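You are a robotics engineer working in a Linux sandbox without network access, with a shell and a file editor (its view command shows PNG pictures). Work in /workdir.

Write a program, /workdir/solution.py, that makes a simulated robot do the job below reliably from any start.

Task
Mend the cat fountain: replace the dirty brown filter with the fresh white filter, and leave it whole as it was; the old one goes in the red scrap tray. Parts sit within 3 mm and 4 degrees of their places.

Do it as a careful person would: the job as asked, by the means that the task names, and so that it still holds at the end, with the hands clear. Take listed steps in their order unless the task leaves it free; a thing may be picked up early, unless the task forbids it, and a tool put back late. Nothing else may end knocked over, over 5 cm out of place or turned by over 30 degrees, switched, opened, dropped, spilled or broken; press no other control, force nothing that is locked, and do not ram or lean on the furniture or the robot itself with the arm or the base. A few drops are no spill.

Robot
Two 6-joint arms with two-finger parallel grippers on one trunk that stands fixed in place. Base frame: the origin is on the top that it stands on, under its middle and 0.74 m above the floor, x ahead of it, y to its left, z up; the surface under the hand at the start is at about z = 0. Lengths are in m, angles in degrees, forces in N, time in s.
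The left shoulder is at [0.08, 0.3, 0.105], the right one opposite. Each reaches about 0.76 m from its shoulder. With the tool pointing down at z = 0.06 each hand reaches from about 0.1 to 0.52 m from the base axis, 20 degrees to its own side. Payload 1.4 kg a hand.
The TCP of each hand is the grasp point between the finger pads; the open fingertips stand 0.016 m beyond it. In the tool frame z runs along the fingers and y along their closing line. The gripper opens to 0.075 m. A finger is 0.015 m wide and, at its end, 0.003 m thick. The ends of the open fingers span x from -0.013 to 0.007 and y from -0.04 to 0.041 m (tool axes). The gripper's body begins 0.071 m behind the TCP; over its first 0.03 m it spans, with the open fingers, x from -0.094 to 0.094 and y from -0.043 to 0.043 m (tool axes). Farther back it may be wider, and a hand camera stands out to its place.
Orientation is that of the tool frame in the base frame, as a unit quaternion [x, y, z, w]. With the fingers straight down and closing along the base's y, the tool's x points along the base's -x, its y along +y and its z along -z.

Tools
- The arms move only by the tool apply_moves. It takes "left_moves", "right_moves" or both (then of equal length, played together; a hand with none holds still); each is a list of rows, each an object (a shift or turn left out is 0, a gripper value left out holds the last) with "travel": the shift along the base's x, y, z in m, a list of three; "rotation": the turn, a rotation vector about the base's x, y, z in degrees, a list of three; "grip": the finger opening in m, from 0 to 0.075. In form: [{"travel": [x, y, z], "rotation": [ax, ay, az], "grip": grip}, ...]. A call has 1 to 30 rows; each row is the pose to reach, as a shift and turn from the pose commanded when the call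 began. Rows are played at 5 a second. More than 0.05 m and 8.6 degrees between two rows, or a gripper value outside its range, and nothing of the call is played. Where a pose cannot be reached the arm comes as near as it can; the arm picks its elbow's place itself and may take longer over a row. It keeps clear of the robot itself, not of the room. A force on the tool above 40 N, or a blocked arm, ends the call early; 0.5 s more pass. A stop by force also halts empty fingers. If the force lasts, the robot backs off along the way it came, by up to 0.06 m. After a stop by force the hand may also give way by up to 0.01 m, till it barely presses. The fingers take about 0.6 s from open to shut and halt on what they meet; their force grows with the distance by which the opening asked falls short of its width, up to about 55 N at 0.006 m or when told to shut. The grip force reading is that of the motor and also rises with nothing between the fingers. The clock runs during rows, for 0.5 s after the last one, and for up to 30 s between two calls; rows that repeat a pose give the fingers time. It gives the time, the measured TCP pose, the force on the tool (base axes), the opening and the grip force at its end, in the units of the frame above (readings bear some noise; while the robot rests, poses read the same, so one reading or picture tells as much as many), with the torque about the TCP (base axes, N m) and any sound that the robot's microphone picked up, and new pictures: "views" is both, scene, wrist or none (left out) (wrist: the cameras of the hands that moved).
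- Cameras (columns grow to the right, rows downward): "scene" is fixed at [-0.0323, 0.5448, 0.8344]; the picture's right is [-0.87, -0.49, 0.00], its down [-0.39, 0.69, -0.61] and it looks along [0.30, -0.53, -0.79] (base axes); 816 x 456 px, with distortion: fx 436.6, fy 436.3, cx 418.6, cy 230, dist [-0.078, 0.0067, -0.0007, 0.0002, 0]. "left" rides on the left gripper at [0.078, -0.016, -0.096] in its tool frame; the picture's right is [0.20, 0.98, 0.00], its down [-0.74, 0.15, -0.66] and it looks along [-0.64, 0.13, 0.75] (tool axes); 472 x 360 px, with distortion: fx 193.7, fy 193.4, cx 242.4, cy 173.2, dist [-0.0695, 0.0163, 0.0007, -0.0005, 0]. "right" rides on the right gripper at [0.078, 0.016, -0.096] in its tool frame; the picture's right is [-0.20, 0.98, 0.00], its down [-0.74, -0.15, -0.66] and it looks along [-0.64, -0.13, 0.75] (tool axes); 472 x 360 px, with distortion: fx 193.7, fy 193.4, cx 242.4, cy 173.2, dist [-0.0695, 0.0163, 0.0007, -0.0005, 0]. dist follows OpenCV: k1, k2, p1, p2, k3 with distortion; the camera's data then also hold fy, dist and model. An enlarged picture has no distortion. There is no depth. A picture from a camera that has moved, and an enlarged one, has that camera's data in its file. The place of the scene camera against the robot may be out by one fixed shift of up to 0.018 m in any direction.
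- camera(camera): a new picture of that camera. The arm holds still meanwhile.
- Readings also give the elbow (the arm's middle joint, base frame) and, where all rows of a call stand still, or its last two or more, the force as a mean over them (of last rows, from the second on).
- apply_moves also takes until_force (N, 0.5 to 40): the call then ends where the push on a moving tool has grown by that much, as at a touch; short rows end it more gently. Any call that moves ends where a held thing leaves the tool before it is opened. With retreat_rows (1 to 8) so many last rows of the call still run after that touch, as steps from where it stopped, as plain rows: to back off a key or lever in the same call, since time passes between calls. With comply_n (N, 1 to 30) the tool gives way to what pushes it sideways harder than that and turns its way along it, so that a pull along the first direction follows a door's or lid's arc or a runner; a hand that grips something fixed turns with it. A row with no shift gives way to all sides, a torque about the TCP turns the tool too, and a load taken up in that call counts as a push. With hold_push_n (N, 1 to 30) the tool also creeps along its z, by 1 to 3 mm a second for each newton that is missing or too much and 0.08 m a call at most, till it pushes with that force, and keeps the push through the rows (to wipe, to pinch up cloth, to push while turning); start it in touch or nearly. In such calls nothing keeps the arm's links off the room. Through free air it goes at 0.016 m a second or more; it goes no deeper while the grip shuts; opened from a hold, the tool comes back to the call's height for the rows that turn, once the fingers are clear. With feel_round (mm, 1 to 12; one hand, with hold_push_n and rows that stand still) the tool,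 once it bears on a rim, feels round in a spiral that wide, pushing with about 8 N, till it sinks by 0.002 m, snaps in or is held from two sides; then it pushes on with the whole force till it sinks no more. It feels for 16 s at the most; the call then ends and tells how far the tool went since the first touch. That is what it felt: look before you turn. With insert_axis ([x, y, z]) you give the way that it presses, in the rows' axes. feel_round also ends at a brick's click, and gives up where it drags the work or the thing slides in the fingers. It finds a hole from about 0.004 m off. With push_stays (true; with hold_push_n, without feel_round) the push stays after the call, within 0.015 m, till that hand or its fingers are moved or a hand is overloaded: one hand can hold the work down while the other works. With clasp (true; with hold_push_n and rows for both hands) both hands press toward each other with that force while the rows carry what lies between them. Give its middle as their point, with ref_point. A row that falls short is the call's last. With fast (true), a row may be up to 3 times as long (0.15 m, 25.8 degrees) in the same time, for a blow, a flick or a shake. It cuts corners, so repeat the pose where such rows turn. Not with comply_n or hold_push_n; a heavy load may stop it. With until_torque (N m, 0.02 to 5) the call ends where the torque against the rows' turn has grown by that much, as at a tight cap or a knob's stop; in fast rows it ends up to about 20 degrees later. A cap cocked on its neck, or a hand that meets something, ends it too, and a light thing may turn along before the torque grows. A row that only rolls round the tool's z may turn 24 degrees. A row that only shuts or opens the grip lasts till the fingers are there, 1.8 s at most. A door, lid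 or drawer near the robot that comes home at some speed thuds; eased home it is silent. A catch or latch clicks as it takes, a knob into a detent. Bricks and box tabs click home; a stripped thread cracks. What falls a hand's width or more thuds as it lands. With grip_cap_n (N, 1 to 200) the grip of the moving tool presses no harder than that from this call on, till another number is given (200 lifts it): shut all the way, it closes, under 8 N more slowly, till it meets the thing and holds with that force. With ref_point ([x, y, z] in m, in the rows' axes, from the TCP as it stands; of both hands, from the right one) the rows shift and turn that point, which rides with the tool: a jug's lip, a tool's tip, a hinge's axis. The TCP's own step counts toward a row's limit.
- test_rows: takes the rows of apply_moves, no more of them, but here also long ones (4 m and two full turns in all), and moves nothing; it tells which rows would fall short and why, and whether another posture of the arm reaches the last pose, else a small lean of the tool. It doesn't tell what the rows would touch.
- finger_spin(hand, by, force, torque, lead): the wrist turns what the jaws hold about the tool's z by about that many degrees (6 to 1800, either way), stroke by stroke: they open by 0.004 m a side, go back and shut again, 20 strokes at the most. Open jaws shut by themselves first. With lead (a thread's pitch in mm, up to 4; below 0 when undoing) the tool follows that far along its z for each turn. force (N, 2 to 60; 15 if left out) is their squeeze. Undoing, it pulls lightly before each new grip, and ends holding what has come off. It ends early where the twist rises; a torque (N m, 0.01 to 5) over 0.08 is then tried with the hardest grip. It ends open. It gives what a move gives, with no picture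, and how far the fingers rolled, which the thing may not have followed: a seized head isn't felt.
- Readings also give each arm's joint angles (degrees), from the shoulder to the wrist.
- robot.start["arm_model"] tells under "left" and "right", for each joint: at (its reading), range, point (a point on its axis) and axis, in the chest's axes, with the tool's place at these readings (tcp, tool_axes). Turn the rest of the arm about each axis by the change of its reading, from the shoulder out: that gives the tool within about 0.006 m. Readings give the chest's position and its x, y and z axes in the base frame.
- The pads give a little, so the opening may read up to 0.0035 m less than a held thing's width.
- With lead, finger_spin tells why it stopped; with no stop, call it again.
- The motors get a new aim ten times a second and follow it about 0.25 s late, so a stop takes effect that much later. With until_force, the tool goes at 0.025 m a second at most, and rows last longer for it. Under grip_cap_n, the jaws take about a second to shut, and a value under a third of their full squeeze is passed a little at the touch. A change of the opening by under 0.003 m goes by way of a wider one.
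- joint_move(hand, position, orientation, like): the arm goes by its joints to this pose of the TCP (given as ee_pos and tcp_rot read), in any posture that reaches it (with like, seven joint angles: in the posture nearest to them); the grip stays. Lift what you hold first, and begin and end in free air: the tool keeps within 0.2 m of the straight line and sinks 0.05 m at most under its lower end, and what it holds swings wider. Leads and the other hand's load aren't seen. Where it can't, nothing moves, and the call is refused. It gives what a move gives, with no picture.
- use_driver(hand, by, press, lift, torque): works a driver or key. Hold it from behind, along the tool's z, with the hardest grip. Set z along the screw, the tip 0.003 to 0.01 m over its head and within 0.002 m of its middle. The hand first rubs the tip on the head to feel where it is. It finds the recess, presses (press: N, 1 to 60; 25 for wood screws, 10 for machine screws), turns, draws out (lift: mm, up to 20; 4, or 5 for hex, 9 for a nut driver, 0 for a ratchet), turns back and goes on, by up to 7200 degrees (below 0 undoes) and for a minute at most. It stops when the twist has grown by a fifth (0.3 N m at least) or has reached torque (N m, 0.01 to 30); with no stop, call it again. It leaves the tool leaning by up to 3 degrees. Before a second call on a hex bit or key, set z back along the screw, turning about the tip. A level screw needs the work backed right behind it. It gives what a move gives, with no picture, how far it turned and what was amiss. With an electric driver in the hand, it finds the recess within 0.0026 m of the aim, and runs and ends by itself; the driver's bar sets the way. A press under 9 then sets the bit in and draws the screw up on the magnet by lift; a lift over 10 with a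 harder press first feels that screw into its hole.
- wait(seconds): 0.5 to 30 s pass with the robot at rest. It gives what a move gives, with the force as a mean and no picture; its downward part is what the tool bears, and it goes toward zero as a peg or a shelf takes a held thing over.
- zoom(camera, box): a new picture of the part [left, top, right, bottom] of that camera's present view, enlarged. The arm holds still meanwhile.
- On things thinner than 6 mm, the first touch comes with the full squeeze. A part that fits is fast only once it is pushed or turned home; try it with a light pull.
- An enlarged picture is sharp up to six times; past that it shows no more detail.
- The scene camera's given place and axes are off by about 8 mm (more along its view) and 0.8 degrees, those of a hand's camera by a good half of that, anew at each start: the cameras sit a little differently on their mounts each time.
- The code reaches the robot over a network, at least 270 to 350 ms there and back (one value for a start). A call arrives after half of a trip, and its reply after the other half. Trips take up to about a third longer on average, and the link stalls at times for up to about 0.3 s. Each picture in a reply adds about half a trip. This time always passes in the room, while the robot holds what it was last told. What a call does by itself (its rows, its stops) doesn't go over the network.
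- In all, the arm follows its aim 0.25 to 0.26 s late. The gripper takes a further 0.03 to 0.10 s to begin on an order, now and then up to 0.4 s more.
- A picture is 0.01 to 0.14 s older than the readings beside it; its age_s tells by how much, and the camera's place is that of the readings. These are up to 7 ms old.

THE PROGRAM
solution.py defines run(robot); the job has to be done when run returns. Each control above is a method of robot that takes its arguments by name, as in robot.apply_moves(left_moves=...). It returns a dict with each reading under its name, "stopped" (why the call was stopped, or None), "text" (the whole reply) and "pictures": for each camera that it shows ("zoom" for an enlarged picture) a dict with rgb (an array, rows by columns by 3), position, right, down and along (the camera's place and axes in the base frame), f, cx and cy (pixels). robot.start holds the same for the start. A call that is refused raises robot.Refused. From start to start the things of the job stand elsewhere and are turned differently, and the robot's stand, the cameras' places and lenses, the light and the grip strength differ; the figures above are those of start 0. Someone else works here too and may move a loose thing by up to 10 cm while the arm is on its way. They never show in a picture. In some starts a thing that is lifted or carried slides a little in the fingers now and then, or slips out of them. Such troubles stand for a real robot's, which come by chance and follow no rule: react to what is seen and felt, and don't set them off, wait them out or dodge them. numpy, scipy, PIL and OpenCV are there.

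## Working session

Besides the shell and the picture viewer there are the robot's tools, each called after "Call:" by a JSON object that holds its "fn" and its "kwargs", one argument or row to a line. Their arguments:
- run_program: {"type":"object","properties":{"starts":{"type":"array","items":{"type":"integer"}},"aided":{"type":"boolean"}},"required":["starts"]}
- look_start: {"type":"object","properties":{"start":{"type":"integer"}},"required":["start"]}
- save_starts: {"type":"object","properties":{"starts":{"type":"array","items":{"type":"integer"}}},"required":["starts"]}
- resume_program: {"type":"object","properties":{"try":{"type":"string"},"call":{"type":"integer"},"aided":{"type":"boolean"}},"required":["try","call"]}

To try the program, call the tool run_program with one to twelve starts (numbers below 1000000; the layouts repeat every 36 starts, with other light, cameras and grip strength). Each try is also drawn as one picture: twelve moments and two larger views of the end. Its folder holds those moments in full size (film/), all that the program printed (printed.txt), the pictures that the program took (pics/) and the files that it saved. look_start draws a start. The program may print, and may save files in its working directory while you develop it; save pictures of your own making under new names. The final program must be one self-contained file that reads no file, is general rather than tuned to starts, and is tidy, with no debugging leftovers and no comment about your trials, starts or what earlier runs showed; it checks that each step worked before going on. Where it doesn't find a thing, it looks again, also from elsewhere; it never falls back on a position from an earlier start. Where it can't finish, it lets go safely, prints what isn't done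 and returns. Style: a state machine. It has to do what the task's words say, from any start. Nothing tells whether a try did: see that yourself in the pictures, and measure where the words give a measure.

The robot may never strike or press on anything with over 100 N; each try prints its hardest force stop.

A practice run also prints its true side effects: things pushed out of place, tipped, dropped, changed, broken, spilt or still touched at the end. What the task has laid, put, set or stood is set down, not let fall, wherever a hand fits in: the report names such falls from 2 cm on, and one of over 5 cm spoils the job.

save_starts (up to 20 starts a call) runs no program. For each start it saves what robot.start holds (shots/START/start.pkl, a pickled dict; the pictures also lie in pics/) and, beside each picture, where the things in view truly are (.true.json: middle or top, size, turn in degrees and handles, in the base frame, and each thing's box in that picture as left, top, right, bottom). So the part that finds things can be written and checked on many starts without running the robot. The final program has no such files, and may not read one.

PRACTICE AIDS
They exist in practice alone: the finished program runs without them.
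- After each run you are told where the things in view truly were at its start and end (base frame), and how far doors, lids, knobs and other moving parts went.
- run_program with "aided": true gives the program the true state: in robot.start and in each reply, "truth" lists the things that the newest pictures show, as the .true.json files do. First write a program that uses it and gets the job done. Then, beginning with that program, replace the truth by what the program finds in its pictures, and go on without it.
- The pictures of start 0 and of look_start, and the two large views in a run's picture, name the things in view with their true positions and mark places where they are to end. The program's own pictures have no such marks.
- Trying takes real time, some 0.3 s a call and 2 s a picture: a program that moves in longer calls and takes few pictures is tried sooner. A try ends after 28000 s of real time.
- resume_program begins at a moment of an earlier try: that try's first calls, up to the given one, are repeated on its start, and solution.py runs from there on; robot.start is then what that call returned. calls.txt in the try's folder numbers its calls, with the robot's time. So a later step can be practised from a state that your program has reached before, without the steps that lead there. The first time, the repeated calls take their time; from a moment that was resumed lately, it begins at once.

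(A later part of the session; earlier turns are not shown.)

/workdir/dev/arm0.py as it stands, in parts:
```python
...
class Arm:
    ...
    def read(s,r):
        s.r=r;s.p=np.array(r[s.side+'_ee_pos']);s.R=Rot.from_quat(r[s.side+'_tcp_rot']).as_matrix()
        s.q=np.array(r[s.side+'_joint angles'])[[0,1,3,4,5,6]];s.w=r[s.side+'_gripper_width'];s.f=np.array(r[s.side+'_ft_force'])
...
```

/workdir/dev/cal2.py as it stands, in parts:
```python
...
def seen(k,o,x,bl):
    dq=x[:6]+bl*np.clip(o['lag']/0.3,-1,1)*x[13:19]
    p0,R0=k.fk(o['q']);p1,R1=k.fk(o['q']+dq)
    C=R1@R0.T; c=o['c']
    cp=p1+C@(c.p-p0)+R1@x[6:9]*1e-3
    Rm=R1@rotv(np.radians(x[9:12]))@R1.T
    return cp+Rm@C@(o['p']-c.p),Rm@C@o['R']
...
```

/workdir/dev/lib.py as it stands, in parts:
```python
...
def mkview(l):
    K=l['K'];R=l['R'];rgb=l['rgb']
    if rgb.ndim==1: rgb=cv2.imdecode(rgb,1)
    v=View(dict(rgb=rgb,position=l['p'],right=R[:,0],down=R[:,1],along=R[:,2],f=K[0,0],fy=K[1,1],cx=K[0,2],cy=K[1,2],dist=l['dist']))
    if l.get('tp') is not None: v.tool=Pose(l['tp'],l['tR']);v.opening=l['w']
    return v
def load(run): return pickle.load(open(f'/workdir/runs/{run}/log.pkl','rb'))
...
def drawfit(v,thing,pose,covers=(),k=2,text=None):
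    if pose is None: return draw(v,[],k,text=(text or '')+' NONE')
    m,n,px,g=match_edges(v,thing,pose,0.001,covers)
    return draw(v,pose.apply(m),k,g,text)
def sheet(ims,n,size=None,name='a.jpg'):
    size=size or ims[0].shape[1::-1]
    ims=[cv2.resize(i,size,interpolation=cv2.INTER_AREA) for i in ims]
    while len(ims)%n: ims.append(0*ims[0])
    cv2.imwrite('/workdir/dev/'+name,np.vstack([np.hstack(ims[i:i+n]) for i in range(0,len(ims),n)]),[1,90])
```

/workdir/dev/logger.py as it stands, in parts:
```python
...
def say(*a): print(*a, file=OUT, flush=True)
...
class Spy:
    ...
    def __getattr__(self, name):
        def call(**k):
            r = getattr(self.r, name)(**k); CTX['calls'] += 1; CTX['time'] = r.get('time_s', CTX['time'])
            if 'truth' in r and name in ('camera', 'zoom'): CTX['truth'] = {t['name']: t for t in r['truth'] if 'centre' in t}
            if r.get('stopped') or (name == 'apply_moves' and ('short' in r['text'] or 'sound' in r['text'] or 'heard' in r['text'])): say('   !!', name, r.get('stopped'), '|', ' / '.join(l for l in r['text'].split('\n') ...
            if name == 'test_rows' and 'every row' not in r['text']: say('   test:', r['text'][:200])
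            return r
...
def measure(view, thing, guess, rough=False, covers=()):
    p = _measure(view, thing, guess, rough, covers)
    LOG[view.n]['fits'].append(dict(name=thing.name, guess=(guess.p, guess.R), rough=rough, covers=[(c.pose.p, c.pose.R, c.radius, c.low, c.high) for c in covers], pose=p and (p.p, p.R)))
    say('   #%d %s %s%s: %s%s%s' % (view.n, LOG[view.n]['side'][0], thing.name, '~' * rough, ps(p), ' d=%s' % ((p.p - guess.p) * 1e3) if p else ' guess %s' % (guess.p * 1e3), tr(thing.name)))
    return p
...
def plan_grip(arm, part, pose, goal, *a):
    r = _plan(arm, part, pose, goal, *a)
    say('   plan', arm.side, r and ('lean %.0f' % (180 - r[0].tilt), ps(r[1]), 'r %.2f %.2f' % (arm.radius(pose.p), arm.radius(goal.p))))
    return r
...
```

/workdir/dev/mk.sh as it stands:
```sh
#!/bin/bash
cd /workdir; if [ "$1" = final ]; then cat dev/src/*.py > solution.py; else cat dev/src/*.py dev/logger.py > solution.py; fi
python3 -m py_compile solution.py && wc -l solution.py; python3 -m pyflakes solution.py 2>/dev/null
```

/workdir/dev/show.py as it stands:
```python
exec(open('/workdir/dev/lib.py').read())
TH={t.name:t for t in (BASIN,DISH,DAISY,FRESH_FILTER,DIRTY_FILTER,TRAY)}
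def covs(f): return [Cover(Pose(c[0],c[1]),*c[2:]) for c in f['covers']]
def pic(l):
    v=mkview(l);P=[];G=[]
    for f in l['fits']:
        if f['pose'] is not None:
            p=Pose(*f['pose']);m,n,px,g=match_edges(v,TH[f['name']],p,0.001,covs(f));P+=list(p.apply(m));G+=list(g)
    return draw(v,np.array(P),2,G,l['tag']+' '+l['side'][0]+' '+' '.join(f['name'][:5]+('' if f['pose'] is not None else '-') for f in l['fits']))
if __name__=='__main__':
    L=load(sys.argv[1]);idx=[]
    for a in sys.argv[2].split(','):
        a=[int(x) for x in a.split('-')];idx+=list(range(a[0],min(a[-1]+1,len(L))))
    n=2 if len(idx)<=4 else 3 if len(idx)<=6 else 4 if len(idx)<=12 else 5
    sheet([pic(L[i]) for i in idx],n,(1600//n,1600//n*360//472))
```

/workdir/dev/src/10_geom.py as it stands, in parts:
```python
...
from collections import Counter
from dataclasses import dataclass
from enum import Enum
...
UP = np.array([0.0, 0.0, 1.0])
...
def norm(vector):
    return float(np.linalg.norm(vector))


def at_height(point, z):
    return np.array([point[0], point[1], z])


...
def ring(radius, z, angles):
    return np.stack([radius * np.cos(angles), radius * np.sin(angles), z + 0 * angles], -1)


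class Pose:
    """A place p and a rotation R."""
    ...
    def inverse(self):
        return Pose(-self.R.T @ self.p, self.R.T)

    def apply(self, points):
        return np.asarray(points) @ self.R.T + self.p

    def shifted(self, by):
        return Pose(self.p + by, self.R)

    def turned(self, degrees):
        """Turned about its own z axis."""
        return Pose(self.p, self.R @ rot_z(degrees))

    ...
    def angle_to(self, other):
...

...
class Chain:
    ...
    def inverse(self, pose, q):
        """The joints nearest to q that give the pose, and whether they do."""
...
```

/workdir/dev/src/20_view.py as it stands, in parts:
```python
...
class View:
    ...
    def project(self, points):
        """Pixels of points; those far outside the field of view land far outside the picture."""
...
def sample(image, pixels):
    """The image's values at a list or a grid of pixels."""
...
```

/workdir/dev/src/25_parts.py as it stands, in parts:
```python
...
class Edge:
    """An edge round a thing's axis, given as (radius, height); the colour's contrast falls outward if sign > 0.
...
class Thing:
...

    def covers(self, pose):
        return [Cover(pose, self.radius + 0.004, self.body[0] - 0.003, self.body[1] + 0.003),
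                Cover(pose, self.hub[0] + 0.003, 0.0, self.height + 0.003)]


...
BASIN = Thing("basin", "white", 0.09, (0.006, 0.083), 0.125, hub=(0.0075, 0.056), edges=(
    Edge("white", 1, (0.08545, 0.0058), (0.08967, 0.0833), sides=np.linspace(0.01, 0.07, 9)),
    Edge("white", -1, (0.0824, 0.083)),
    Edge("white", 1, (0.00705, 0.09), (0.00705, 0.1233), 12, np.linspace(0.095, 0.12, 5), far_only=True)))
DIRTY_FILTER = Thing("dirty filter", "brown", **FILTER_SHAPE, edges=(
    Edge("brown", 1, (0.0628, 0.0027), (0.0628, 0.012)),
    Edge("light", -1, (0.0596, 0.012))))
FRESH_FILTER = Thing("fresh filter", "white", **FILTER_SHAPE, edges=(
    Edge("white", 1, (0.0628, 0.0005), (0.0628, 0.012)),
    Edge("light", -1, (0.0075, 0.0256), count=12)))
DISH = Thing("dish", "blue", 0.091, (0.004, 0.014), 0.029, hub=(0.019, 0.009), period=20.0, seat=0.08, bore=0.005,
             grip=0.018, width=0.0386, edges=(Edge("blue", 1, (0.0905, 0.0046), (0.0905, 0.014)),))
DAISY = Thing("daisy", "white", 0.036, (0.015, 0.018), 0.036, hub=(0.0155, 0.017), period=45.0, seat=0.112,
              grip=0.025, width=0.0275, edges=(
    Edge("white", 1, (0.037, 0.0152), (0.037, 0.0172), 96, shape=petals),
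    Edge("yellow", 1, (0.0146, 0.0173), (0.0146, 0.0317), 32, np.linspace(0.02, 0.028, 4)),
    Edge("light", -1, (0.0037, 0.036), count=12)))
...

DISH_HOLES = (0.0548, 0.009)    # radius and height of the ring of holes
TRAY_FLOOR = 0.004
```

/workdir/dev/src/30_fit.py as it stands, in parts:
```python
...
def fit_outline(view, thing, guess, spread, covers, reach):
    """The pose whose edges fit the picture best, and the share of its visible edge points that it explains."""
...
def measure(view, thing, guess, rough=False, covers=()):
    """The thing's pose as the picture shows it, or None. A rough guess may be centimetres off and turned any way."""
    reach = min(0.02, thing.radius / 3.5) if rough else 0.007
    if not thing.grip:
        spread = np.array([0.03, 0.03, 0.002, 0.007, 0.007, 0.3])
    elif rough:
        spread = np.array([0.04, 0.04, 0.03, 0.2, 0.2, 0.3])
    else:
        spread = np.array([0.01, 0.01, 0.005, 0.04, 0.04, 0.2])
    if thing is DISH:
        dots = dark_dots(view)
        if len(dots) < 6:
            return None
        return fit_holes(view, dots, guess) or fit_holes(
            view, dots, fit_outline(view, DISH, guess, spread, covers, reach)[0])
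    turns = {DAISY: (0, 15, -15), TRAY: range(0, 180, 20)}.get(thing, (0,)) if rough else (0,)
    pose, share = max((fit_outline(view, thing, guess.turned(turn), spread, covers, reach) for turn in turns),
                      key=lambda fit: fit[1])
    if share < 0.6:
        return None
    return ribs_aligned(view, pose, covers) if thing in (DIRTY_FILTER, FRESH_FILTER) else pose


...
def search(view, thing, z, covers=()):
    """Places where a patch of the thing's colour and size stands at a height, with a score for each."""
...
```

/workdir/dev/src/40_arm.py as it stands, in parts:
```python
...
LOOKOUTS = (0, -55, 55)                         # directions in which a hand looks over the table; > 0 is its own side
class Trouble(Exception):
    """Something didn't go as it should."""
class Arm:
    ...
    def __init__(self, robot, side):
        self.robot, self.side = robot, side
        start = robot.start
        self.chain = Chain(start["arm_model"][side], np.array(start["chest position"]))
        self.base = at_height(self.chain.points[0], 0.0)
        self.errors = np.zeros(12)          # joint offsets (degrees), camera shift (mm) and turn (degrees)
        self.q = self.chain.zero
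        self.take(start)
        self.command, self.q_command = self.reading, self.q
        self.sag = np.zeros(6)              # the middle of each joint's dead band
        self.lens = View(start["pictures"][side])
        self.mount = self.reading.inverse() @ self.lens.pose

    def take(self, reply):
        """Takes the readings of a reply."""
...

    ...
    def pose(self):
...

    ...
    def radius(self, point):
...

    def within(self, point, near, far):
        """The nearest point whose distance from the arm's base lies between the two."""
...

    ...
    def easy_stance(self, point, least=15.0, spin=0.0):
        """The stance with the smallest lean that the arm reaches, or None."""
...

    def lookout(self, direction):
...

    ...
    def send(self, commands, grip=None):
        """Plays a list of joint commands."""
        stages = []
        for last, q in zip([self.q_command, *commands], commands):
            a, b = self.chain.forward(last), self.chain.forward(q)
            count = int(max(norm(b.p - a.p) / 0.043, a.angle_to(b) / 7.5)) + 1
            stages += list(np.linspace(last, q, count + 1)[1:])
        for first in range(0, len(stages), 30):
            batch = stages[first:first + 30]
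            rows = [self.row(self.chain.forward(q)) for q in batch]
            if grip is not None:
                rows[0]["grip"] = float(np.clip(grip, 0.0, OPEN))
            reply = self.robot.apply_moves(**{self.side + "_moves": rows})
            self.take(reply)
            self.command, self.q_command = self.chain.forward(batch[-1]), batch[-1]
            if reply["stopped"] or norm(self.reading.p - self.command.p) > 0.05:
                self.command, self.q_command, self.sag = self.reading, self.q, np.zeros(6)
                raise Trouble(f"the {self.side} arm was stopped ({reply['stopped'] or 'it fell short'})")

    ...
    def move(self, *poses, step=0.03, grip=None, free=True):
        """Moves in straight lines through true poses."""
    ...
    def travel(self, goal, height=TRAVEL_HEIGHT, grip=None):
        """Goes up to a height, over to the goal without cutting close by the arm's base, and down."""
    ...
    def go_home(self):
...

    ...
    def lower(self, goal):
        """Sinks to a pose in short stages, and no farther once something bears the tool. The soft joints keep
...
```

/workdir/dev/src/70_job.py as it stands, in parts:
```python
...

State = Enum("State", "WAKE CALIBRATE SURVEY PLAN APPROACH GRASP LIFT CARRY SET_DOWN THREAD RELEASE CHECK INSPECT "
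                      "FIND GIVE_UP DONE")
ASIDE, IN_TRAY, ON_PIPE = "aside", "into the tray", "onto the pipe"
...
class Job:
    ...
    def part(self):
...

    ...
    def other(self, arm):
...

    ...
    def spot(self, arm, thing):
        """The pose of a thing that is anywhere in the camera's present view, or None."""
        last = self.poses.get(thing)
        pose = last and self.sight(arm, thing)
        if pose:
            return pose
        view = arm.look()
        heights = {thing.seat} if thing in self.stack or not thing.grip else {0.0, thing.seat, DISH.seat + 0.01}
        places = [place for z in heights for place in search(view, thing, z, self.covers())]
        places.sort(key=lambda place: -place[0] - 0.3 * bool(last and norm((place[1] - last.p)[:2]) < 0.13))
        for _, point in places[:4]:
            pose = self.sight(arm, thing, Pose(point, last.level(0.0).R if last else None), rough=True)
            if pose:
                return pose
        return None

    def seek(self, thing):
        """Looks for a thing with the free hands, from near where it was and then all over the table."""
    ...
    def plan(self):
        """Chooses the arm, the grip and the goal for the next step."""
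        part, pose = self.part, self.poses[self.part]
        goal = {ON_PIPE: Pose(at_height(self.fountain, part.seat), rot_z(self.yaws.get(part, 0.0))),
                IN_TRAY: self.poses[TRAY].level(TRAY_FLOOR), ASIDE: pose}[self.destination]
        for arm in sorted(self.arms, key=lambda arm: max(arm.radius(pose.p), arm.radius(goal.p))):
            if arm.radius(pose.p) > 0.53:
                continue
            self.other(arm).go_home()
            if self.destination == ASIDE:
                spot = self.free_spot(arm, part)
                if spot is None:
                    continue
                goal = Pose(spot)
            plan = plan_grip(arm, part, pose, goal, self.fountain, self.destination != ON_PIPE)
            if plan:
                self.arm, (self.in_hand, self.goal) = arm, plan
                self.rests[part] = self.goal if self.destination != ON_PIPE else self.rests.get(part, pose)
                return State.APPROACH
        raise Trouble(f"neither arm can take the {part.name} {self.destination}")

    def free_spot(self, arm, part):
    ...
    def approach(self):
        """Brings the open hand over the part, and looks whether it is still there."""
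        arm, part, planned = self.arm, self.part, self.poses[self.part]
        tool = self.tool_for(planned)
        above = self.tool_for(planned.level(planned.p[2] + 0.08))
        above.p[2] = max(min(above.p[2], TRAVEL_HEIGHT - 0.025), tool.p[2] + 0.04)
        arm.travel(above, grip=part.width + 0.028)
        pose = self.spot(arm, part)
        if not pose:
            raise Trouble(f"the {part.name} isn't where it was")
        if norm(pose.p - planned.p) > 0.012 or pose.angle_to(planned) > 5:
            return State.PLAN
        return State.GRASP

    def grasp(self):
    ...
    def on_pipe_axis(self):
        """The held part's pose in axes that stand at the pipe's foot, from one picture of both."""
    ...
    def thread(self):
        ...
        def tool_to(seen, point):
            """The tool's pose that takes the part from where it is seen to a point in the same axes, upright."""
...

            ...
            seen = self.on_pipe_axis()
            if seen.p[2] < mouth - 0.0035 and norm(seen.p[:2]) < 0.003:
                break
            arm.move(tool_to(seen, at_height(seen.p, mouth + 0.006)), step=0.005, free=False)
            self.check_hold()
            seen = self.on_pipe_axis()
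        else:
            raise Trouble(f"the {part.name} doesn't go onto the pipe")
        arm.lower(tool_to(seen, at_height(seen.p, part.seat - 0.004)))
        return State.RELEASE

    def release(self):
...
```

```bash
cd /workdir; head -150 runs/010_start1/log.txt | cut -c1-200; tail -1 runs/010_start1/log.txt
```

```text
WAKE ('daisy', 'aside')  call 0 t=0
CALIBRATE ('daisy', 'aside')  call 6 t=10
   #3 l dish~: None guess [600.  -4.  80.]  [true [306, -6] z 80 tilt 0 yaw -64.0]
   #4 l dish~: [304.4  -0.9  80.3] tilt 2.9 yaw -6.3 d=[-7.6 -0.9  0.3]  [true [306, -6] z 80 tilt 0 yaw -64.0]
   #5 r dish~: [311.5  -9.7  81.5] tilt 1.1 yaw -2.8 d=[ 7.1 -8.9  1.1]  [true [306, -6] z 80 tilt 0 yaw -64.0]
   cal right [ 0.   0.2  0.4 -1.6 -0.4  0.1 -4.3 -2.8  1.2 -0.  -0.   0. ] worst 0.9
   #6 r dish~: [316.2  -5.8  79.4] tilt 0.3 yaw -3.4 d=[ 3.1 -4.5 -0.7]  [true [306, -6] z 80 tilt 0 yaw -64.0]
   cal right [-0.  -0.3  0.9 -1.6 -0.   2.1 -4.3 -2.8  1.2 -0.  -0.1  0.1] worst 1.3
   #7 r dish~: [314.6  -7.1  78.5] tilt 0.2 yaw -5.3 d=[-0.2 -0.2 -1.6]  [true [306, -6] z 80 tilt 0 yaw -64.0]
   cal right [-0.  -0.4  1.  -1.6 -0.1  1.9 -4.3 -2.8  1.2  0.  -0.1  0.1] worst 1.4
   #8 r dish~: [315.7  -7.7  78.3] tilt 0.3 yaw -5.2 d=[ 1.7 -0.3 -0.7]  [true [306, -6] z 80 tilt 0 yaw -64.0]
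   cal right [ 0.  -0.1  0.5 -1.5 -0.2  1.6 -4.3 -2.8  1.2  0.1 -0.1  0.1] worst 1.6
   #9 l dish~: [307.1 -17.4  86.5] tilt 2.9 yaw -6.7 d=[ -8.7 -11.3   6.9]  [true [306, -6] z 80 tilt 0 yaw -64.0]
   cal left [-2.4  0.5  0.1  2.2 -0.4  0.9 -2.6  1.7  2.6  0.   0.  -0.1] worst 1.6
   #10 l dish~: [309.3  -1.1  80.5] tilt 0.1 yaw -3.4 d=[ 1.5 -0.7  0.6]  [true [306, -6] z 80 tilt 0 yaw -64.0]
   cal left [-2.3  0.5  0.2  2.2 -0.4  1.1 -2.6  1.8  2.6  0.  -0.  -0.1] worst 1.5
   #11 l dish~: [307.6  -3.3  81.8] tilt 0.3 yaw -3.2 d=[-0.7 -1.9  1.6]  [true [306, -6] z 80 tilt 0 yaw -64.0]
   cal left [-2.2 -0.2  1.3  2.  -0.3  1.6 -2.5  1.7  2.6  0.  -0.1 -0.1] worst 1.5
   #12 l dish~: [307.9   2.3  79.2] tilt 0.2 yaw -2.5 d=[ 2.5  2.1 -1.7]  [true [306, -6] z 80 tilt 0 yaw -64.0]
   cal left [-2.2 -0.   1.   2.1 -0.4  1.4 -2.5  1.7  2.6  0.  -0.2 -0. ] worst 1.7
SURVEY ('daisy', 'aside')  call 27 t=54
   #14 l fresh filter~: None guess [296.  28.   0.]  [true [260, -307] z 0 tilt 0 yaw 177.0]
   #15 l fresh filter~: None guess [424. 740.  90.]  [true [260, -307] z 0 tilt 0 yaw 177.0]
   #16 l fresh filter~: None guess [332. 632.  90.]  [true [260, -307] z 0 tilt 0 yaw 177.0]
   #17 l fresh filter~: None guess [416. 744.  56.]  [true [260, -307] z 0 tilt 0 yaw 177.0]
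   #19 l fresh filter~: None guess [ 540. -648.   56.]  [true [260, -307] z 0 tilt 0 yaw 177.0]
   #20 l fresh filter~: None guess [  28. -488.   90.]  [true [260, -307] z 0 tilt 0 yaw 177.0]
   #21 l fresh filter~: None guess [284.  16.   0.]  [true [260, -307] z 0 tilt 0 yaw 177.0]
   #22 l fresh filter~: None guess [256.  48.  56.]  [true [260, -307] z 0 tilt 0 yaw 177.0]
   #24 l fresh filter~: None guess [344. 760.   0.]  [true [260, -307] z 0 tilt 0 yaw 177.0]
   #25 l fresh filter~: None guess [288. 652.  90.]  [true [260, -307] z 0 tilt 0 yaw 177.0]
   #26 l fresh filter~: None guess [420. 768.   0.]  [true [260, -307] z 0 tilt 0 yaw 177.0]
   #27 l fresh filter~: None guess [308. 696.  56.]  [true [260, -307] z 0 tilt 0 yaw 177.0]
   #29 r fresh filter~: [ 265.5 -303.1   -1.8] tilt 0.8 yaw 0.0 d=[-2.5  0.9 -1.8]  [true [260, -307] z 0 tilt 0 yaw 177.0]
   #31 l tray~: [316.1 297.3  -1.5] tilt 0.3 yaw 87.9 d=[ 0.1  1.3 -1.5]  [true [326, 287] z 0 tilt 0 yaw -93.0]
PLAN ('daisy', 'aside')  call 51 t=84
   plan left ('lean 15', '[276. 496.   0.] tilt 0.0 yaw 86.3', 'r 0.39 0.29')
APPROACH ('daisy', 'aside')  call 56 t=96
   #34 l daisy: [306.   -0.8 112.2] tilt 0.1 yaw -18.1 d=[-2.  -2.   0.2]  [true [306, -6] z 112 tilt 0 yaw -64.0]
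PLAN ('daisy', 'aside')  call 58 t=103
   plan right ('lean 15', '[  68. -576.    0.] tilt 0.0 yaw -157.0', 'r 0.39 0.28')
APPROACH ('daisy', 'aside')  call 64 t=116
   #37 r daisy: [304.6   2.  112.8] tilt 0.1 yaw -17.8 d=[-1.3  2.9  0.6]  [true [306, -6] z 112 tilt 0 yaw -64.0]
GRASP ('daisy', 'aside')  call 66 t=124
   lower: off [ 1.5 -0.   2.3]
   #38 r daisy: [305.    1.4 112.9] tilt 0.2 yaw -17.8 d=[ 0.3 -0.7  0.1]  [true [306, -6] z 112 tilt 0 yaw -64.0]
   lower: off [-0.8  1.  -1.3]
   #39 r daisy: [304.3   1.3 113. ] tilt 0.1 yaw -18.3 d=[-0.6 -0.   0.1]  [true [306, -6] z 112 tilt 0 yaw -64.0]
   #40 r daisy: [304.1   1.8 113.1] tilt 0.1 yaw -18.1 d=[-0.2  0.5  0.1]  [true [306, -6] z 112 tilt 0 yaw -64.0]
   grip 0.0000 -> 0.0278
LIFT ('daisy', 'aside')  call 86 t=152
   !! apply_moves None | right joints allow a turn about the tool's z of: [120.0, -120.0] / heard: pop
   #41 r daisy: [302.6  -0.1 139.8] tilt 0.5 yaw -17.6 d=[-0.4 -0.  -0. ]  [true [304, -8] z 139 tilt 0 yaw -64.0]
CARRY ('daisy', 'aside')  call 88 t=153
   #42 r daisy: [  69.6 -577.1  137.9] tilt 0.4 yaw -156.7 d=[ 0.8 -0.2 -0.1]  [true [57, -580] z 135 tilt 2 yaw 157.0]
SET_DOWN ('daisy', 'aside')  call 91 t=164
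   #43 r daisy: [  67.3 -579.4   52.8] tilt 0.4 yaw -157.7 d=[ 0.6 -0.6 -0. ]  [true [56, -582] z 51 tilt 1 yaw 156.0]
   lower: off [-0.4 -0.4  6.1]
RELEASE ('daisy', 'aside')  call 99 t=178
   grip 0.0555 -> 0.0559
CHECK ('daisy', 'aside')  call 102 t=183
   #44 r daisy: [  67.  -576.     1.7] tilt 1.5 yaw -158.5 d=[-0.6  0.3  0.4]  [true [57, -578] z 0 tilt 0 yaw 155.0]
PLAN ('dish', 'aside')  call 103 t=183
   plan right ('lean 15', '[ 284. -532.    0.] tilt 0.0 yaw -99.8', 'r 0.39 0.32')
APPROACH ('dish', 'aside')  call 115 t=212
   #49 r dish: [304.    1.9  81. ] tilt 0.2 yaw -2.8 d=[-0.1  0.1  1. ]  [true [306, -6] z 80 tilt 0 yaw -64.0]
GRASP ('dish', 'aside')  call 117 t=219
   lower: off [0.8 2.7 0.1]
   #50 r dish: [304.4   1.2  81. ] tilt 0.2 yaw -2.9 d=[ 0.4 -0.7 -0. ]  [true [306, -6] z 80 tilt 0 yaw -64.0]
   lower: off [-0.3  0.1  0.7]
   #51 r dish: [304.    1.3  80.9] tilt 0.2 yaw -3.1 d=[-0.4  0.1 -0.1]  [true [306, -6] z 80 tilt 0 yaw -64.0]
   grip 0.0000 -> 0.0390
LIFT ('dish', 'aside')  call 130 t=239
   #52 r dish: [302.5  -2.  137.9] tilt 0.4 yaw -3.1 d=[ 0.4 -1.   0. ]  [true [304, -9] z 137 tilt 0 yaw -65.0]
CARRY ('dish', 'aside')  call 132 t=242
   #53 r dish: [ 283.6 -532.1  139.3] tilt 0.6 yaw -99.7 d=[ 0.5  0.1 -0.1]  [true [273, -539] z 137 tilt 1 yaw -161.0]
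SET_DOWN ('dish', 'aside')  call 135 t=251
   #54 r dish: [ 286.7 -534.9   53.8] tilt 0.5 yaw -100.3 d=[ 0.8 -0.4 -0. ]  [true [276, -542] z 52 tilt 2 yaw -162.0]
   lower: off [-0.4 -1.7  5.2]
RELEASE ('dish', 'aside')  call 143 t=264
   grip 0.0666 -> 0.0666
CHECK ('dish', 'aside')  call 146 t=270
   #55 r dish: [ 284.  -534.5   -0.5] tilt 1.4 yaw -100.2 d=[ 0.4 -0.4 -0.7]  [true [274, -542] z 0 tilt 0 yaw -162.0]
PLAN ('dirty filter', 'into the tray')  call 147 t=270
   plan left ('lean 15', '[316.1 297.3   4. ] tilt 0.0 yaw 43.9', 'r 0.39 0.26')
APPROACH ('dirty filter', 'into the tray')  call 149 t=276
   #56 l dirty filter: [306.1  -0.9  56.9] tilt 0.3 yaw -3.3 d=[ 2.1 -2.2  0.9]  [true [306, -6] z 56 tilt 0 yaw -64.0]
GRASP ('dirty filter', 'into the tray')  call 151 t=280
   lower: off [ 0.6 -1.9  0.3]
   #57 l dirty filter: [307.7   1.9  56.6] tilt 0.4 yaw -3.2 d=[ 1.6  2.8 -0.2]  [true [306, -6] z 56 tilt 0 yaw -64.0]
   lower: off [ 0.5 -0.3  0.2]
   #58 l dirty filter: [307.1   2.1  56.4] tilt 0.3 yaw -3.2 d=[-0.6  0.2 -0.2]  [true [306, -6] z 56 tilt 0 yaw -64.0]
   #59 l dirty filter: [306.8   1.7  56.5] tilt 0.3 yaw -3.2 d=[-0.3 -0.4  0. ]  [true [306, -6] z 56 tilt 0 yaw -64.0]
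   #60 l dirty filter: [306.3   1.5  55.9] tilt 0.2 yaw -3.3 d=[-0.4 -0.3 -0.6]  [true [306, -6] z 56 tilt 0 yaw -64.0]
   grip 0.0000 -> 0.0298
LIFT ('dirty filter', 'into the tray')  call 176 t=316
   #61 l dirty filter: [306.7   3.2 141.7] tilt 0.2 yaw -3.6 d=[-0.   1.4  0.5]  [true [306, -5] z 141 tilt 0 yaw -65.0]
CARRY ('dirty filter', 'into the tray')  call 178 t=319
   #62 l dirty filter: [257.4 297.9 142.3] tilt 0.8 yaw 46.0 d=[ 0.1  0.2 -0.3]  [true [268, 291] z 142 tilt 1 yaw -17.0]
   #63 l tray: [314.9 297.5  -0.9] tilt 0.0 yaw 88.2 d=[-1.2  0.2 -0.9]  [true [326, 287] z 0 tilt 0 yaw -93.0]
   #64 l dirty filter: [314.5 297.5 135.2] tilt 0.7 yaw 44.2 d=[-0.   0.1 -0. ]  [true [325, 289] z 136 tilt 1 yaw -19.0]
SET_DOWN ('dirty filter', 'into the tray')  call 183 t=327
   #65 l dirty filter: [316.  298.3  55.6] tilt 0.2 yaw 43.2 d=[ 0.5  0.4 -0. ]  [true [328, 289] z 56 tilt 1 yaw -19.0]
   lower: off [ 0.3 -0.1  3.9]
   lower: off [ 0.5 -0.4  8.1]
RELEASE ('dirty filter', 'into the tray')  call 192 t=342
   grip 0.0585 -> 0.0579
CHECK ('dirty filter', 'into the tray')  call 195 t=348
   #66 l dirty filter: [316.1 298.1   3.4] tilt 0.5 yaw 43.8 d=[0.6 0.7 0.9]  [true [328, 289] z 4 tilt 0 yaw -19.0]
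   #67 l tray: [315.5 298.1  -1.6] tilt 0.2 yaw 88.3 d=[ 0.6  0.6 -1.6]  [true [326, 287] z 0 tilt 0 yaw -93.0]
PLAN ('fresh filter', 'onto the pipe')  call 198 t=352
   plan right ('lean 15', '[306.3   1.5  56. ] tilt 0.0 yaw 56.7', 'r 0.21 0.39')
APPROACH ('fresh filter', 'onto the pipe')  call 199 t=352
   #68 r fresh filter: [ 264.9 -302.1   -2.2] tilt 0.8 yaw 0.0 d=[-0.6  1.  -0.3]  [true [260, -307] z 0 tilt 0 yaw 177.0]
GRASP ('fresh filter', 'onto the pipe')  call 201 t=355
   lower: off [ 0.8  0.5 -1. ]
   #69 r fresh filter: [ 264.  -301.4   -2.5] tilt 0.9 yaw -3.0 d=[-0.9  0.7 -0.3]  [true [260, -307] z 0 tilt 0 yaw 177.0]
   lower: off [1.3 0.1 1.1]
   #70 r fresh filter: [ 264.  -301.2   -2.1] tilt 0.8 yaw -2.9 d=[-0.   0.2  0.3]  [true [260, -307] z 0 tilt 0 yaw 177.0]
   grip 0.0000 -> 0.0307
LIFT ('fresh filter', 'onto the pipe')  call 217 t=379
   #71 r fresh filter: [ 261.9 -301.6  134.8] tilt 1.9 yaw -2.9 d=[-0.2 -0.3 -0.1]  [true [256, -307] z 136 tilt 1 yaw 177.0]
CARRY ('fresh filter', 'onto the pipe')  call 219 t=384
   #72 l basin: [308.5   0.8   0. ] tilt 0.2 yaw -4.8 d=[ 2.1 -0.6  0. ]  [true [306, -6] z 0 tilt 0 yaw -64.0]
   #73 r fresh filter: [306.5  -0.8 138.6] tilt 0.3 yaw 57.6 d=[-0.  -0.6 -0.1]  [true [309, -9] z 138 tilt 0 yaw -124.0]
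THREAD ('fresh filter', 'onto the pipe')  call 223 t=394
   #74 l fresh filter: [310.3  -1.6 137.9] tilt 0.6 yaw 58.7 d=[ 3.8 -0.7 -0.8]  [true [309, -9] z 138 tilt 0 yaw -124.0]
   #74 l basin: [308.3   1.   -0.2] tilt 0.2 yaw -5.4 d=[-0.2  0.2 -0.2]  [true [306, -6] z 0 tilt 0 yaw -64.0]
  => [  2.4  -2.3 138.1] tilt 0.6 yaw 58.7
   #75 l fresh filter: [310.7   2.8 131.9] tilt 0.3 yaw 56.7 d=[ 4.  -0.8 -0.6]  [true [310, -5] z 131 tilt 0 yaw -124.0]
   #75 l basin: [308.5   0.8  -0.2] tilt 0.2 yaw -5.9 d=[ 0.2 -0.2 -0.2]  [true [306, -6] z 0 tilt 0 yaw -64.0]
  => [  2.6   2.3 132.1] tilt 0.1 yaw 56.7
   #76 l fresh filter: [308.3  -0.2 130. ] tilt 0.1 yaw 56.7 d=[ 4.1 -1.  -0.6]  [true [307, -7] z 129 tilt 0 yaw -124.0]
   #76 l basin: [308.4   0.9   0.1] tilt 0.2 yaw -5.3 d=[-0.1  0.1  0.1]  [true [306, -6] z 0 tilt 0 yaw -64.0]
  => [  0.4  -0.9 129.9] tilt 0.3 yaw 56.7
   #77 l fresh filter: [307.9   1.1 128.9] tilt 0.0 yaw 56.8 d=[ 3.5 -0.6 -0.6]  [true [307, -7] z 127 tilt 1 yaw -124.0]
   #77 l basin: [308.5   0.8  -0.1] tilt 0.2 yaw -3.3 d=[ 0.1 -0.1 -0.1]  [true [306, -6] z 0 tilt 0 yaw -64.0]
  => [ -0.1   0.6 129. ] tilt 0.3 yaw 56.8
   lower: off [-0.1 -0.6 -2.3]
   #78 l fresh filter: [307.1   0.5 113.7] tilt 0.1 yaw 57.5 d=[ 2.7  0.1 -0.5]  [true [306, -7] z 113 tilt 0 yaw -124.0]
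   #78 l basin: [308.5   0.7  -0.1] tilt 0.2 yaw -3.9 d=[-0.  -0.  -0.1]  [true [306, -6] z 0 tilt 0 yaw -64.0]
  => [ -1.   -0.  113.8] tilt 0.2 yaw 57.5
   lower: off [-1.   0.7  4.3]
RELEASE ('fresh filter', 'onto the pipe')  call 239 t=416
   grip 0.0585 -> 0.0584
CHECK ('fresh filter', 'onto the pipe')  call 243 t=426
   #79 r fresh filter: None guess [303.5   1.3  56.9]  [true [306, -7] z 56 tilt 0 yaw -124.0]
   #79 r fresh filter~: None guess [303.5   1.3  56.9]  [true [306, -7] z 56 tilt 0 yaw -124.0]
   #81 r fresh filter~: [305.8   1.6  58.8] tilt 3.5 yaw 58.8 d=[-2.2 -6.4  2.8]  [true [306, -7] z 56 tilt 0 yaw -124.0]
  TROUBLE Trouble("the fresh filter doesn't lie as it should")
END call 368 t=676 pictures 103
```

```bash
cd /workdir; python3 dev/show.py 010_start1 78-81,2,32-33,35-36,45,62,63; sed -n 150,175p runs/010_start1/log.txt | cut -c1-200; grep -n heard runs/010_start1/log.txt
```

```text
  TROUBLE Trouble("the fresh filter doesn't lie as it should")
FIND ('fresh filter', 'onto the pipe')  call 246 t=426
   grip 0.0585 -> 0.0584
   #82 l fresh filter: [305.8  -1.7  56.6] tilt 1.1 yaw 59.8 d=[ 0.  -3.4 -2.2]  [true [306, -7] z 56 tilt 0 yaw -124.0]
PLAN ('fresh filter', 'onto the pipe')  call 251 t=443
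   plan left ('lean 15', '[308.5   0.7  56. ] tilt 0.0 yaw 56.7', 'r 0.39 0.39')
APPROACH ('fresh filter', 'onto the pipe')  call 252 t=443
   #83 l fresh filter: [307.   -3.   56.7] tilt 2.0 yaw 57.6 d=[ 1.2 -1.2  0.2]  [true [306, -7] z 56 tilt 0 yaw -124.0]
GRASP ('fresh filter', 'onto the pipe')  call 254 t=446
   lower: off [-0.2 -1.8  3.7]
   #84 l fresh filter: None guess [307.   -3.   56.7]  [true [306, -7] z 56 tilt 0 yaw -124.0]
   #84 l fresh filter~: None guess [307.   -3.   56.7]  [true [306, -7] z 56 tilt 0 yaw -124.0]
  TROUBLE Trouble('the fresh filter has moved')
FIND ('fresh filter', 'onto the pipe')  call 261 t=457
   grip 0.0585 -> 0.0579
   #85 r fresh filter: [307.2   3.7  55. ] tilt 3.3 yaw 59.8 d=[ 0.1  6.7 -1.8]  [true [306, -7] z 56 tilt 0 yaw -124.0]
PLAN ('fresh filter', 'onto the pipe')  call 266 t=470
   plan left ('lean 15', '[308.5   0.7  56. ] tilt 0.0 yaw 56.7', 'r 0.39 0.39')
APPROACH ('fresh filter', 'onto the pipe')  call 268 t=475
   #86 l fresh filter: [306.9  -2.8  56.6] tilt 2.1 yaw 58.5 d=[-0.3 -6.5  1.6]  [true [306, -7] z 56 tilt 0 yaw -124.0]
GRASP ('fresh filter', 'onto the pipe')  call 270 t=480
   lower: off [0.9 0.  3.6]
   #87 l fresh filter: None guess [306.9  -2.8  56.6]  [true [306, -7] z 56 tilt 0 yaw -124.0]
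   #87 l fresh filter~: None guess [306.9  -2.8  56.6]  [true [306, -7] z 56 tilt 0 yaw -124.0]
  TROUBLE Trouble('the fresh filter has moved')
FIND ('fresh filter', 'onto the pipe')  call 279 t=494
52:   !! apply_moves None | right joints allow a turn about the tool's z of: [120.0, -120.0] / heard: pop
```

View /workdir/dev/a.jpg

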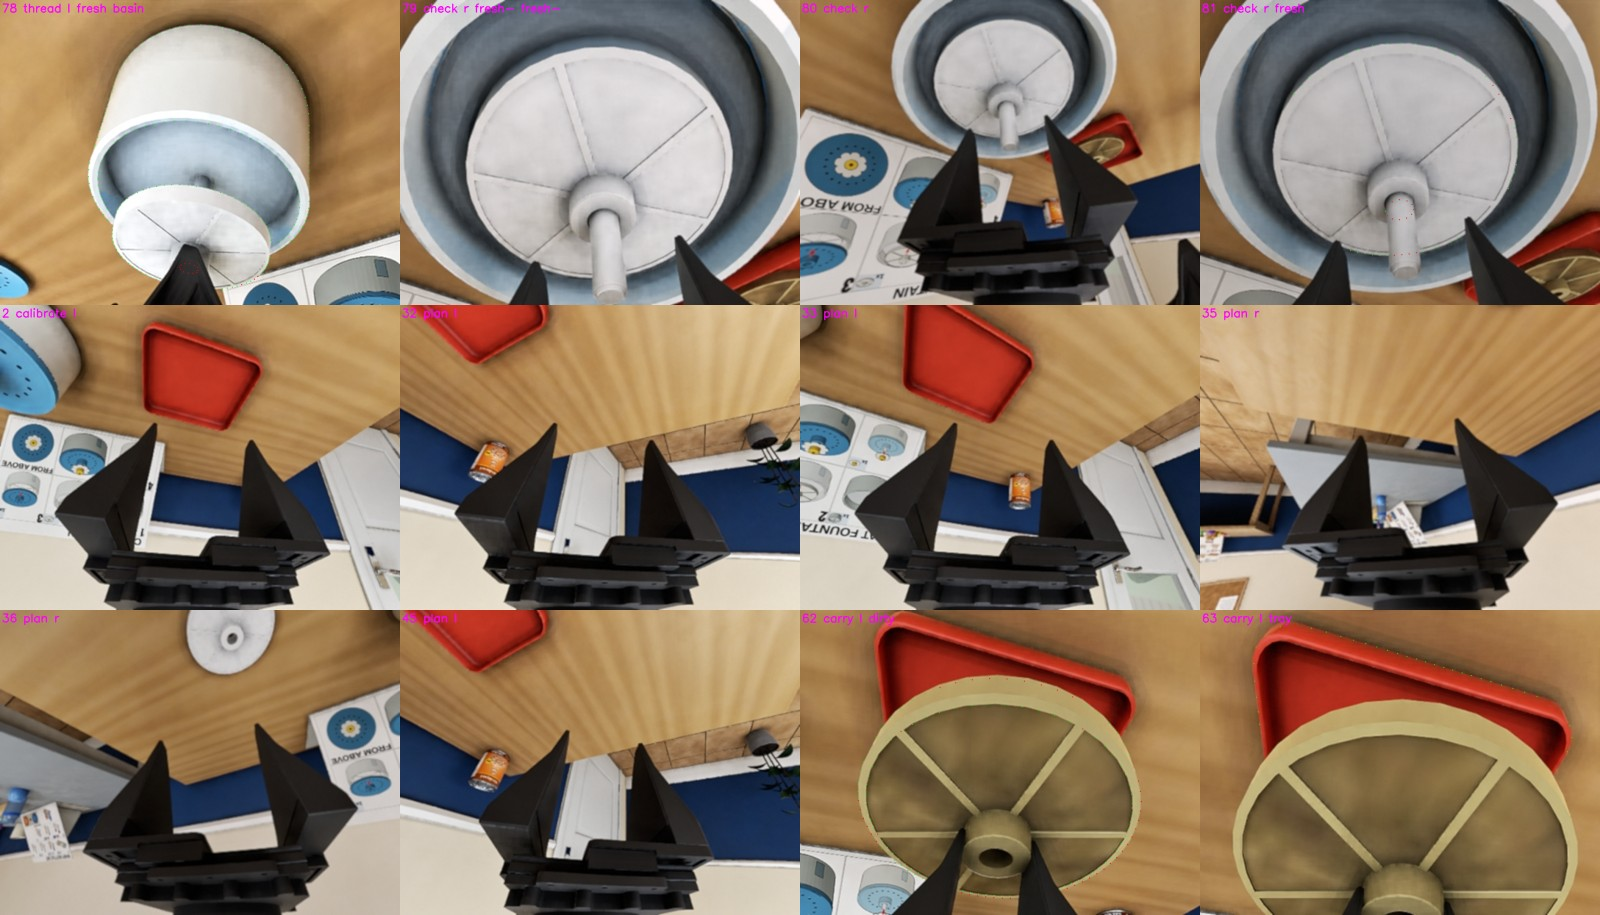

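```bash
cd /workdir/dev; cat > t3.py <<'E'
__name__='x';exec(open('/workdir/dev/show.py').read())
L=load('010_start1');ims=[]
def prof(v,pose,r,zs,angles):
    return sample(v.rgb[...,1].copy(),v.project(pose.apply(np.stack([ring(r,z,angles) for z in zs]))))
for i,th in ((79,FRESH_FILTER),(57,DIRTY_FILTER)):
    v=mkview(L[i]);b=measure(v,BASIN,Pose([.305,.001,0]));print(b.p*1e3,b.tilt)
    f=b@Pose([0,0,.056]);e=f.inverse().apply(v.pose.p);a=np.arctan2(e[1],e[0])
    zs=np.arange(-0.004,0.016,0.001)
    for name in (th.colour,'light'): print(name,sample(v.channels[name],v.project(f.apply(np.stack([ring(0.0628,z,a+np.linspace(-.3,.3,20)) for z in zs])))).mean(1).round())
    im=drawfit(v,th,f,k=3);ims.append(im)
    print(fit_outline(v,th,f,np.array([0.01, 0.01, 0.005, 0.04, 0.04, 0.2]),(),0.007)[1])
sheet(ims,2,(1000,760))
E
python3 t3.py
```

```text
[304.6   1.4   0.7] 0.08777253959190916
white [ 62.  60.  57.  54.  56.  61.  68.  74.  80.  85.  89.  92.  94. 100. 144. 205. 220. 219. 219. 219.]
light [ 68.  66.  64.  62.  65.  72.  80.  87.  94.  99. 104. 107. 108. 112. 150. 205. 219. 218. 219. 219.]
0.5205479452054794
[307.6   2.1   0.6] 0.1914069050346424
brown [-8. -9. -8. -8. -6. -2.  6. 12. 14. 15. 16. 17. 18. 18. 19. 21. 30. 50. 68. 74.]
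light [ 57.  56.  54.  53.  53.  48.  41.  43.  48.  55.  60.  65.  69.  72.  75.  76.  79. 124. 161. 160.]
0.8672566371681416
```

View /workdir/dev/a.jpg

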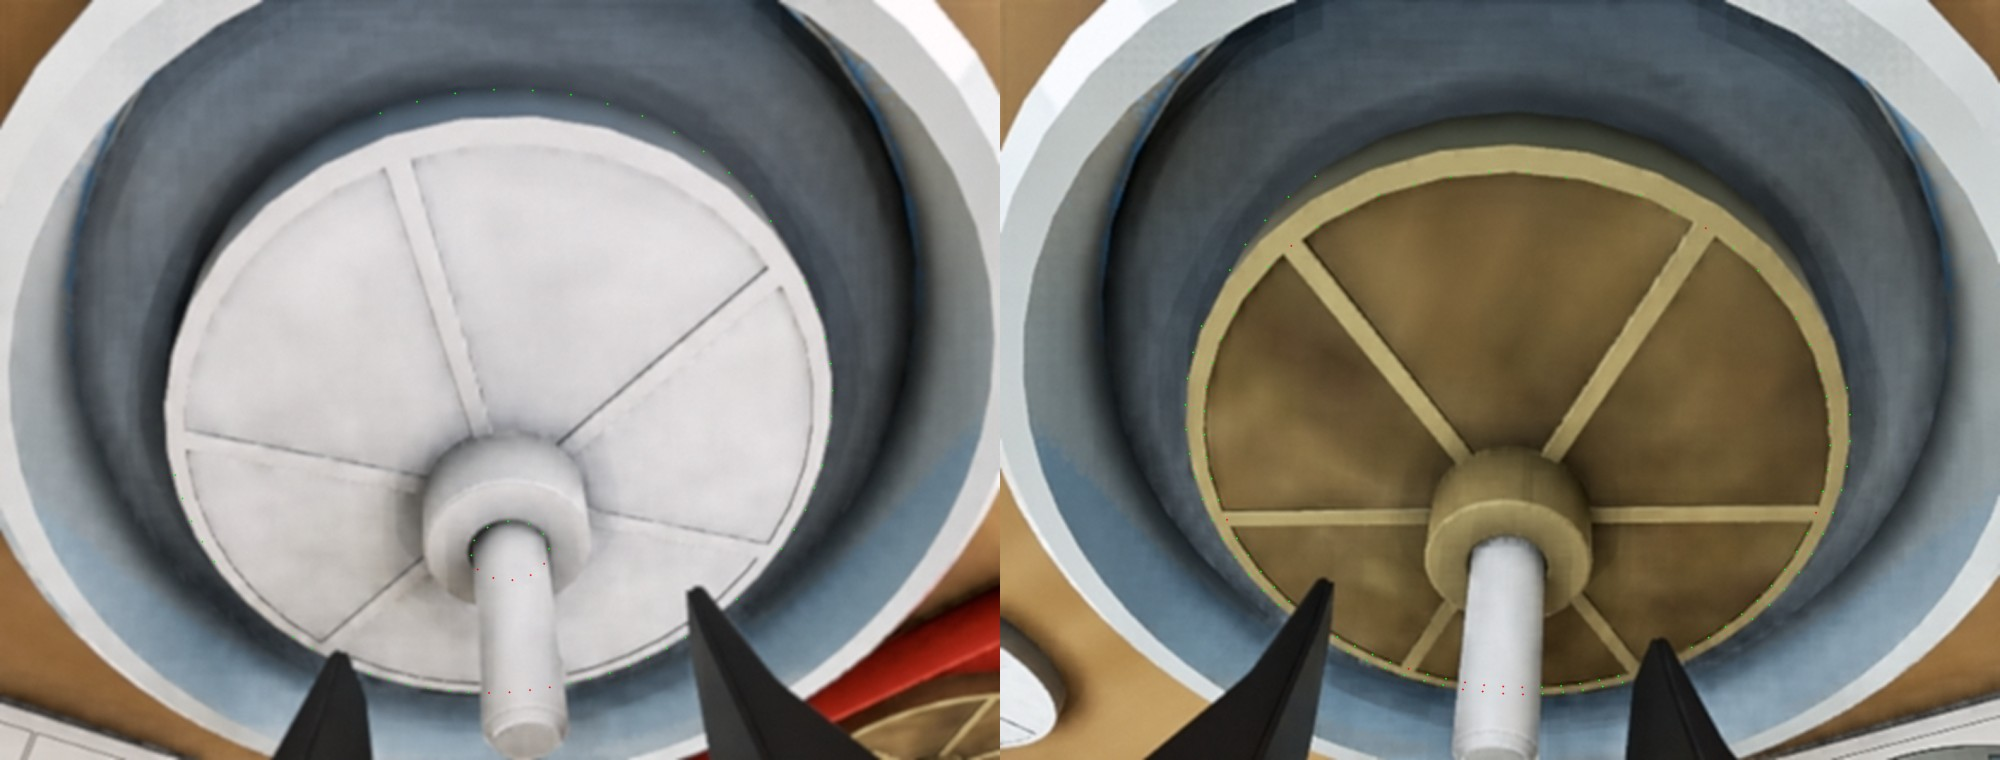

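```bash
cd /workdir/dev; cat > ed.py <<'E'
def sub(f,*pairs):
    p='/workdir/dev/'+(f if '/' in f or f=='logger.py' else 'src/'+f);s=open(p).read()
    for a,b in zip(pairs[::2],pairs[1::2]):
        assert s.count(a)==1,(s.count(a),a)
        s=s.replace(a,b)
    open(p,'w').write(s)
E
python3 - <<'E'
from ed import sub
sub('10_geom.py','import dataclass','import dataclass, replace')
sub('25_parts.py','Edge("brown", 1, (0.0628, 0.0027), (0.0628, 0.012))','Edge("brown", 1, (0.0628, 0.0005), (0.0628, 0.012))',
'''    def covers(self, pose):''','''    def in_shade(self):
        """As it looks when its wall lies in shade, so that its top edge is its outline."""
        wall, *others = self.edges
        return replace(self, edges=(Edge(wall.colour, wall.sign, wall.top), *others))

    def covers(self, pose):''',
'DISH_HOLES =','FILTERS = (DIRTY_FILTER, FRESH_FILTER)\nDISH_HOLES =')
sub('30_fit.py','''    pose, share = max((fit_outline(view, thing, guess.turned(turn), spread, covers, reach) for turn in turns),
                      key=lambda fit: fit[1])
''','''    in_basin = thing in FILTERS and abs(guess.p[2] - thing.seat) < 0.02
    looks = [thing, thing.in_shade()] if in_basin else [thing]
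    pose, share = max((fit_outline(view, look, guess.turned(turn), spread, covers, reach)
                       for look, turn in product(looks, turns)), key=lambda fit: fit[1])
''','if thing in (DIRTY_FILTER, FRESH_FILTER) else','if thing in FILTERS else')
sub('40_arm.py','''        self.sag = np.zeros(6)              # the middle''','''        self.heard = ""
        self.sag = np.zeros(6)              # the middle''','''            self.take(reply)
''','''            self.take(reply)
            self.heard += str(reply.get("heard", ""))
''')
sub('70_job.py','''        arm.lower(tool_to(seen, at_height(seen.p, part.seat - 0.004)))
        return State.RELEASE
''','''        arm.heard = ""
        arm.lower(tool_to(seen, at_height(seen.p, part.seat - 0.004)))
        return State.PRESS if part is DAISY else State.RELEASE

    def press(self):
        """Pushes the daisy home till it clicks."""
        arm = self.arm
        for depth in (0.008, 0.014, 0.02, 0.028):
            if "click" in arm.heard:
                break
            arm.move(arm.pose.shifted(-depth * UP), step=0.004, free=False)
            self.on_pipe_axis()
        return State.RELEASE
''','THREAD RELEASE CHECK INSPECT "\n                      "FIND','THREAD PRESS RELEASE CHECK "\n                      "INSPECT FIND',
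'''        if norm(pose.p - planned.p) > 0.012 or pose.angle_to(planned) > 5:
            return State.PLAN
        return State.GRASP
''','''        return State.GRASP if norm(pose.p - planned.p) < 0.02 and self.choose_grip(arm, self.goal) else State.PLAN
''','''            plan = plan_grip(arm, part, pose, goal, self.fountain, self.destination != ON_PIPE)
            if plan:
                self.arm, (self.in_hand, self.goal) = arm, plan
                self.rests[part] = self.goal if self.destination != ON_PIPE else self.rests.get(part, pose)
                return State.APPROACH
        raise Trouble(f"neither arm can take the {part.name} {self.destination}")
''','''            if self.choose_grip(arm, goal):
                self.rests[part] = self.goal if self.destination != ON_PIPE else self.rests.get(part, pose)
                return State.APPROACH
        raise Trouble(f"neither arm can take the {part.name} {self.destination}")

    def choose_grip(self, arm, goal):
        plan = plan_grip(arm, self.part, self.poses[self.part], goal, self.fountain, self.destination != ON_PIPE)
        if plan:
            self.arm, (self.in_hand, self.goal) = arm, plan
        return bool(plan)
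''','''        heights = {thing.seat} if thing in self.stack or not thing.grip else {0.0, thing.seat, DISH.seat + 0.01}
        places = [place for z in heights for place in search(view, thing, z, self.covers())]
''','''        if thing in self.stack or not thing.grip:
            heights = {thing.seat}
        else:
            heights = {0.0, thing.seat, DISH.seat + 0.01} if last else {0.0}
        places = [(score, point) for z in heights for score, point in search(view, thing, z, self.covers())
                  if min(each.radius(point) for each in self.arms) < 0.55
                  and (z == 0 or not last or norm((point - self.fountain)[:2]) < 0.15)]
''','''        last = self.poses.get(thing)
        if last:
            arms.sort(key=lambda arm: arm.radius(last.p))
        for arm in arms:
            if not self.holding:
                self.other(arm).go_home()
            stances = [arm.lookout(direction) for direction in LOOKOUTS]
            if last:
                near = at_height(arm.within(last.p, 0.0, arm.radius(last.p) - 0.07), 0.2)
                stances.insert(0, arm.easy_stance(arm.within(near, 0.17, 0.42)))
            for stance in stances:
                arm.travel(stance)
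                if self.spot(arm, thing):
                    return arm
''','''        stances = [(arm, arm.lookout(direction)) for direction in LOOKOUTS for arm in arms]
        if thing in self.poses:
            last = at_height(self.poses[thing].p, 0.2)
            stances[:0] = [(arm, arm.easy_stance(arm.within(last, 0.17, np.clip(arm.radius(last) - 0.07, 0.17, 0.42))))
                           for arm in sorted(arms, key=lambda arm: arm.radius(last))]
        for arm, stance in stances:
            if not self.holding:
                self.other(arm).go_home()
            arm.travel(stance)
            if self.spot(arm, thing):
                return
''')
sub('logger.py',"if r.get('stopped') or (name == 'apply_moves' and ('short' in r['text'] or 'sound' in r['text'] or 'heard' in r['text'])): say('   !!', name, r.get('stopped'), '|', ' / '.join(l for l in r['text'].split('\\n') if not l.startswith(('left_', 'right_', 'chest', 'time')))[:400])",
"""odd = [l for l in r['text'].split('\\n') if not l.startswith(('left_', 'right_', 'chest', 'time', 'left joints allow', 'right joints allow'))]
            if name == 'apply_moves' and (r.get('stopped') or odd): say('   !!', name, r.get('stopped'), '|', ' / '.join(odd)[:400], '|', r.get('heard'))
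            if name == 'apply_moves' and CTX['state'] == 'press': say('   force', [r[k[:-5] + 'ft_force'] for k in k], [r[k[:-5] + 'ee_pos'] for k in k])""")
E
./mk.sh
```

```text
1383 solution.py
```

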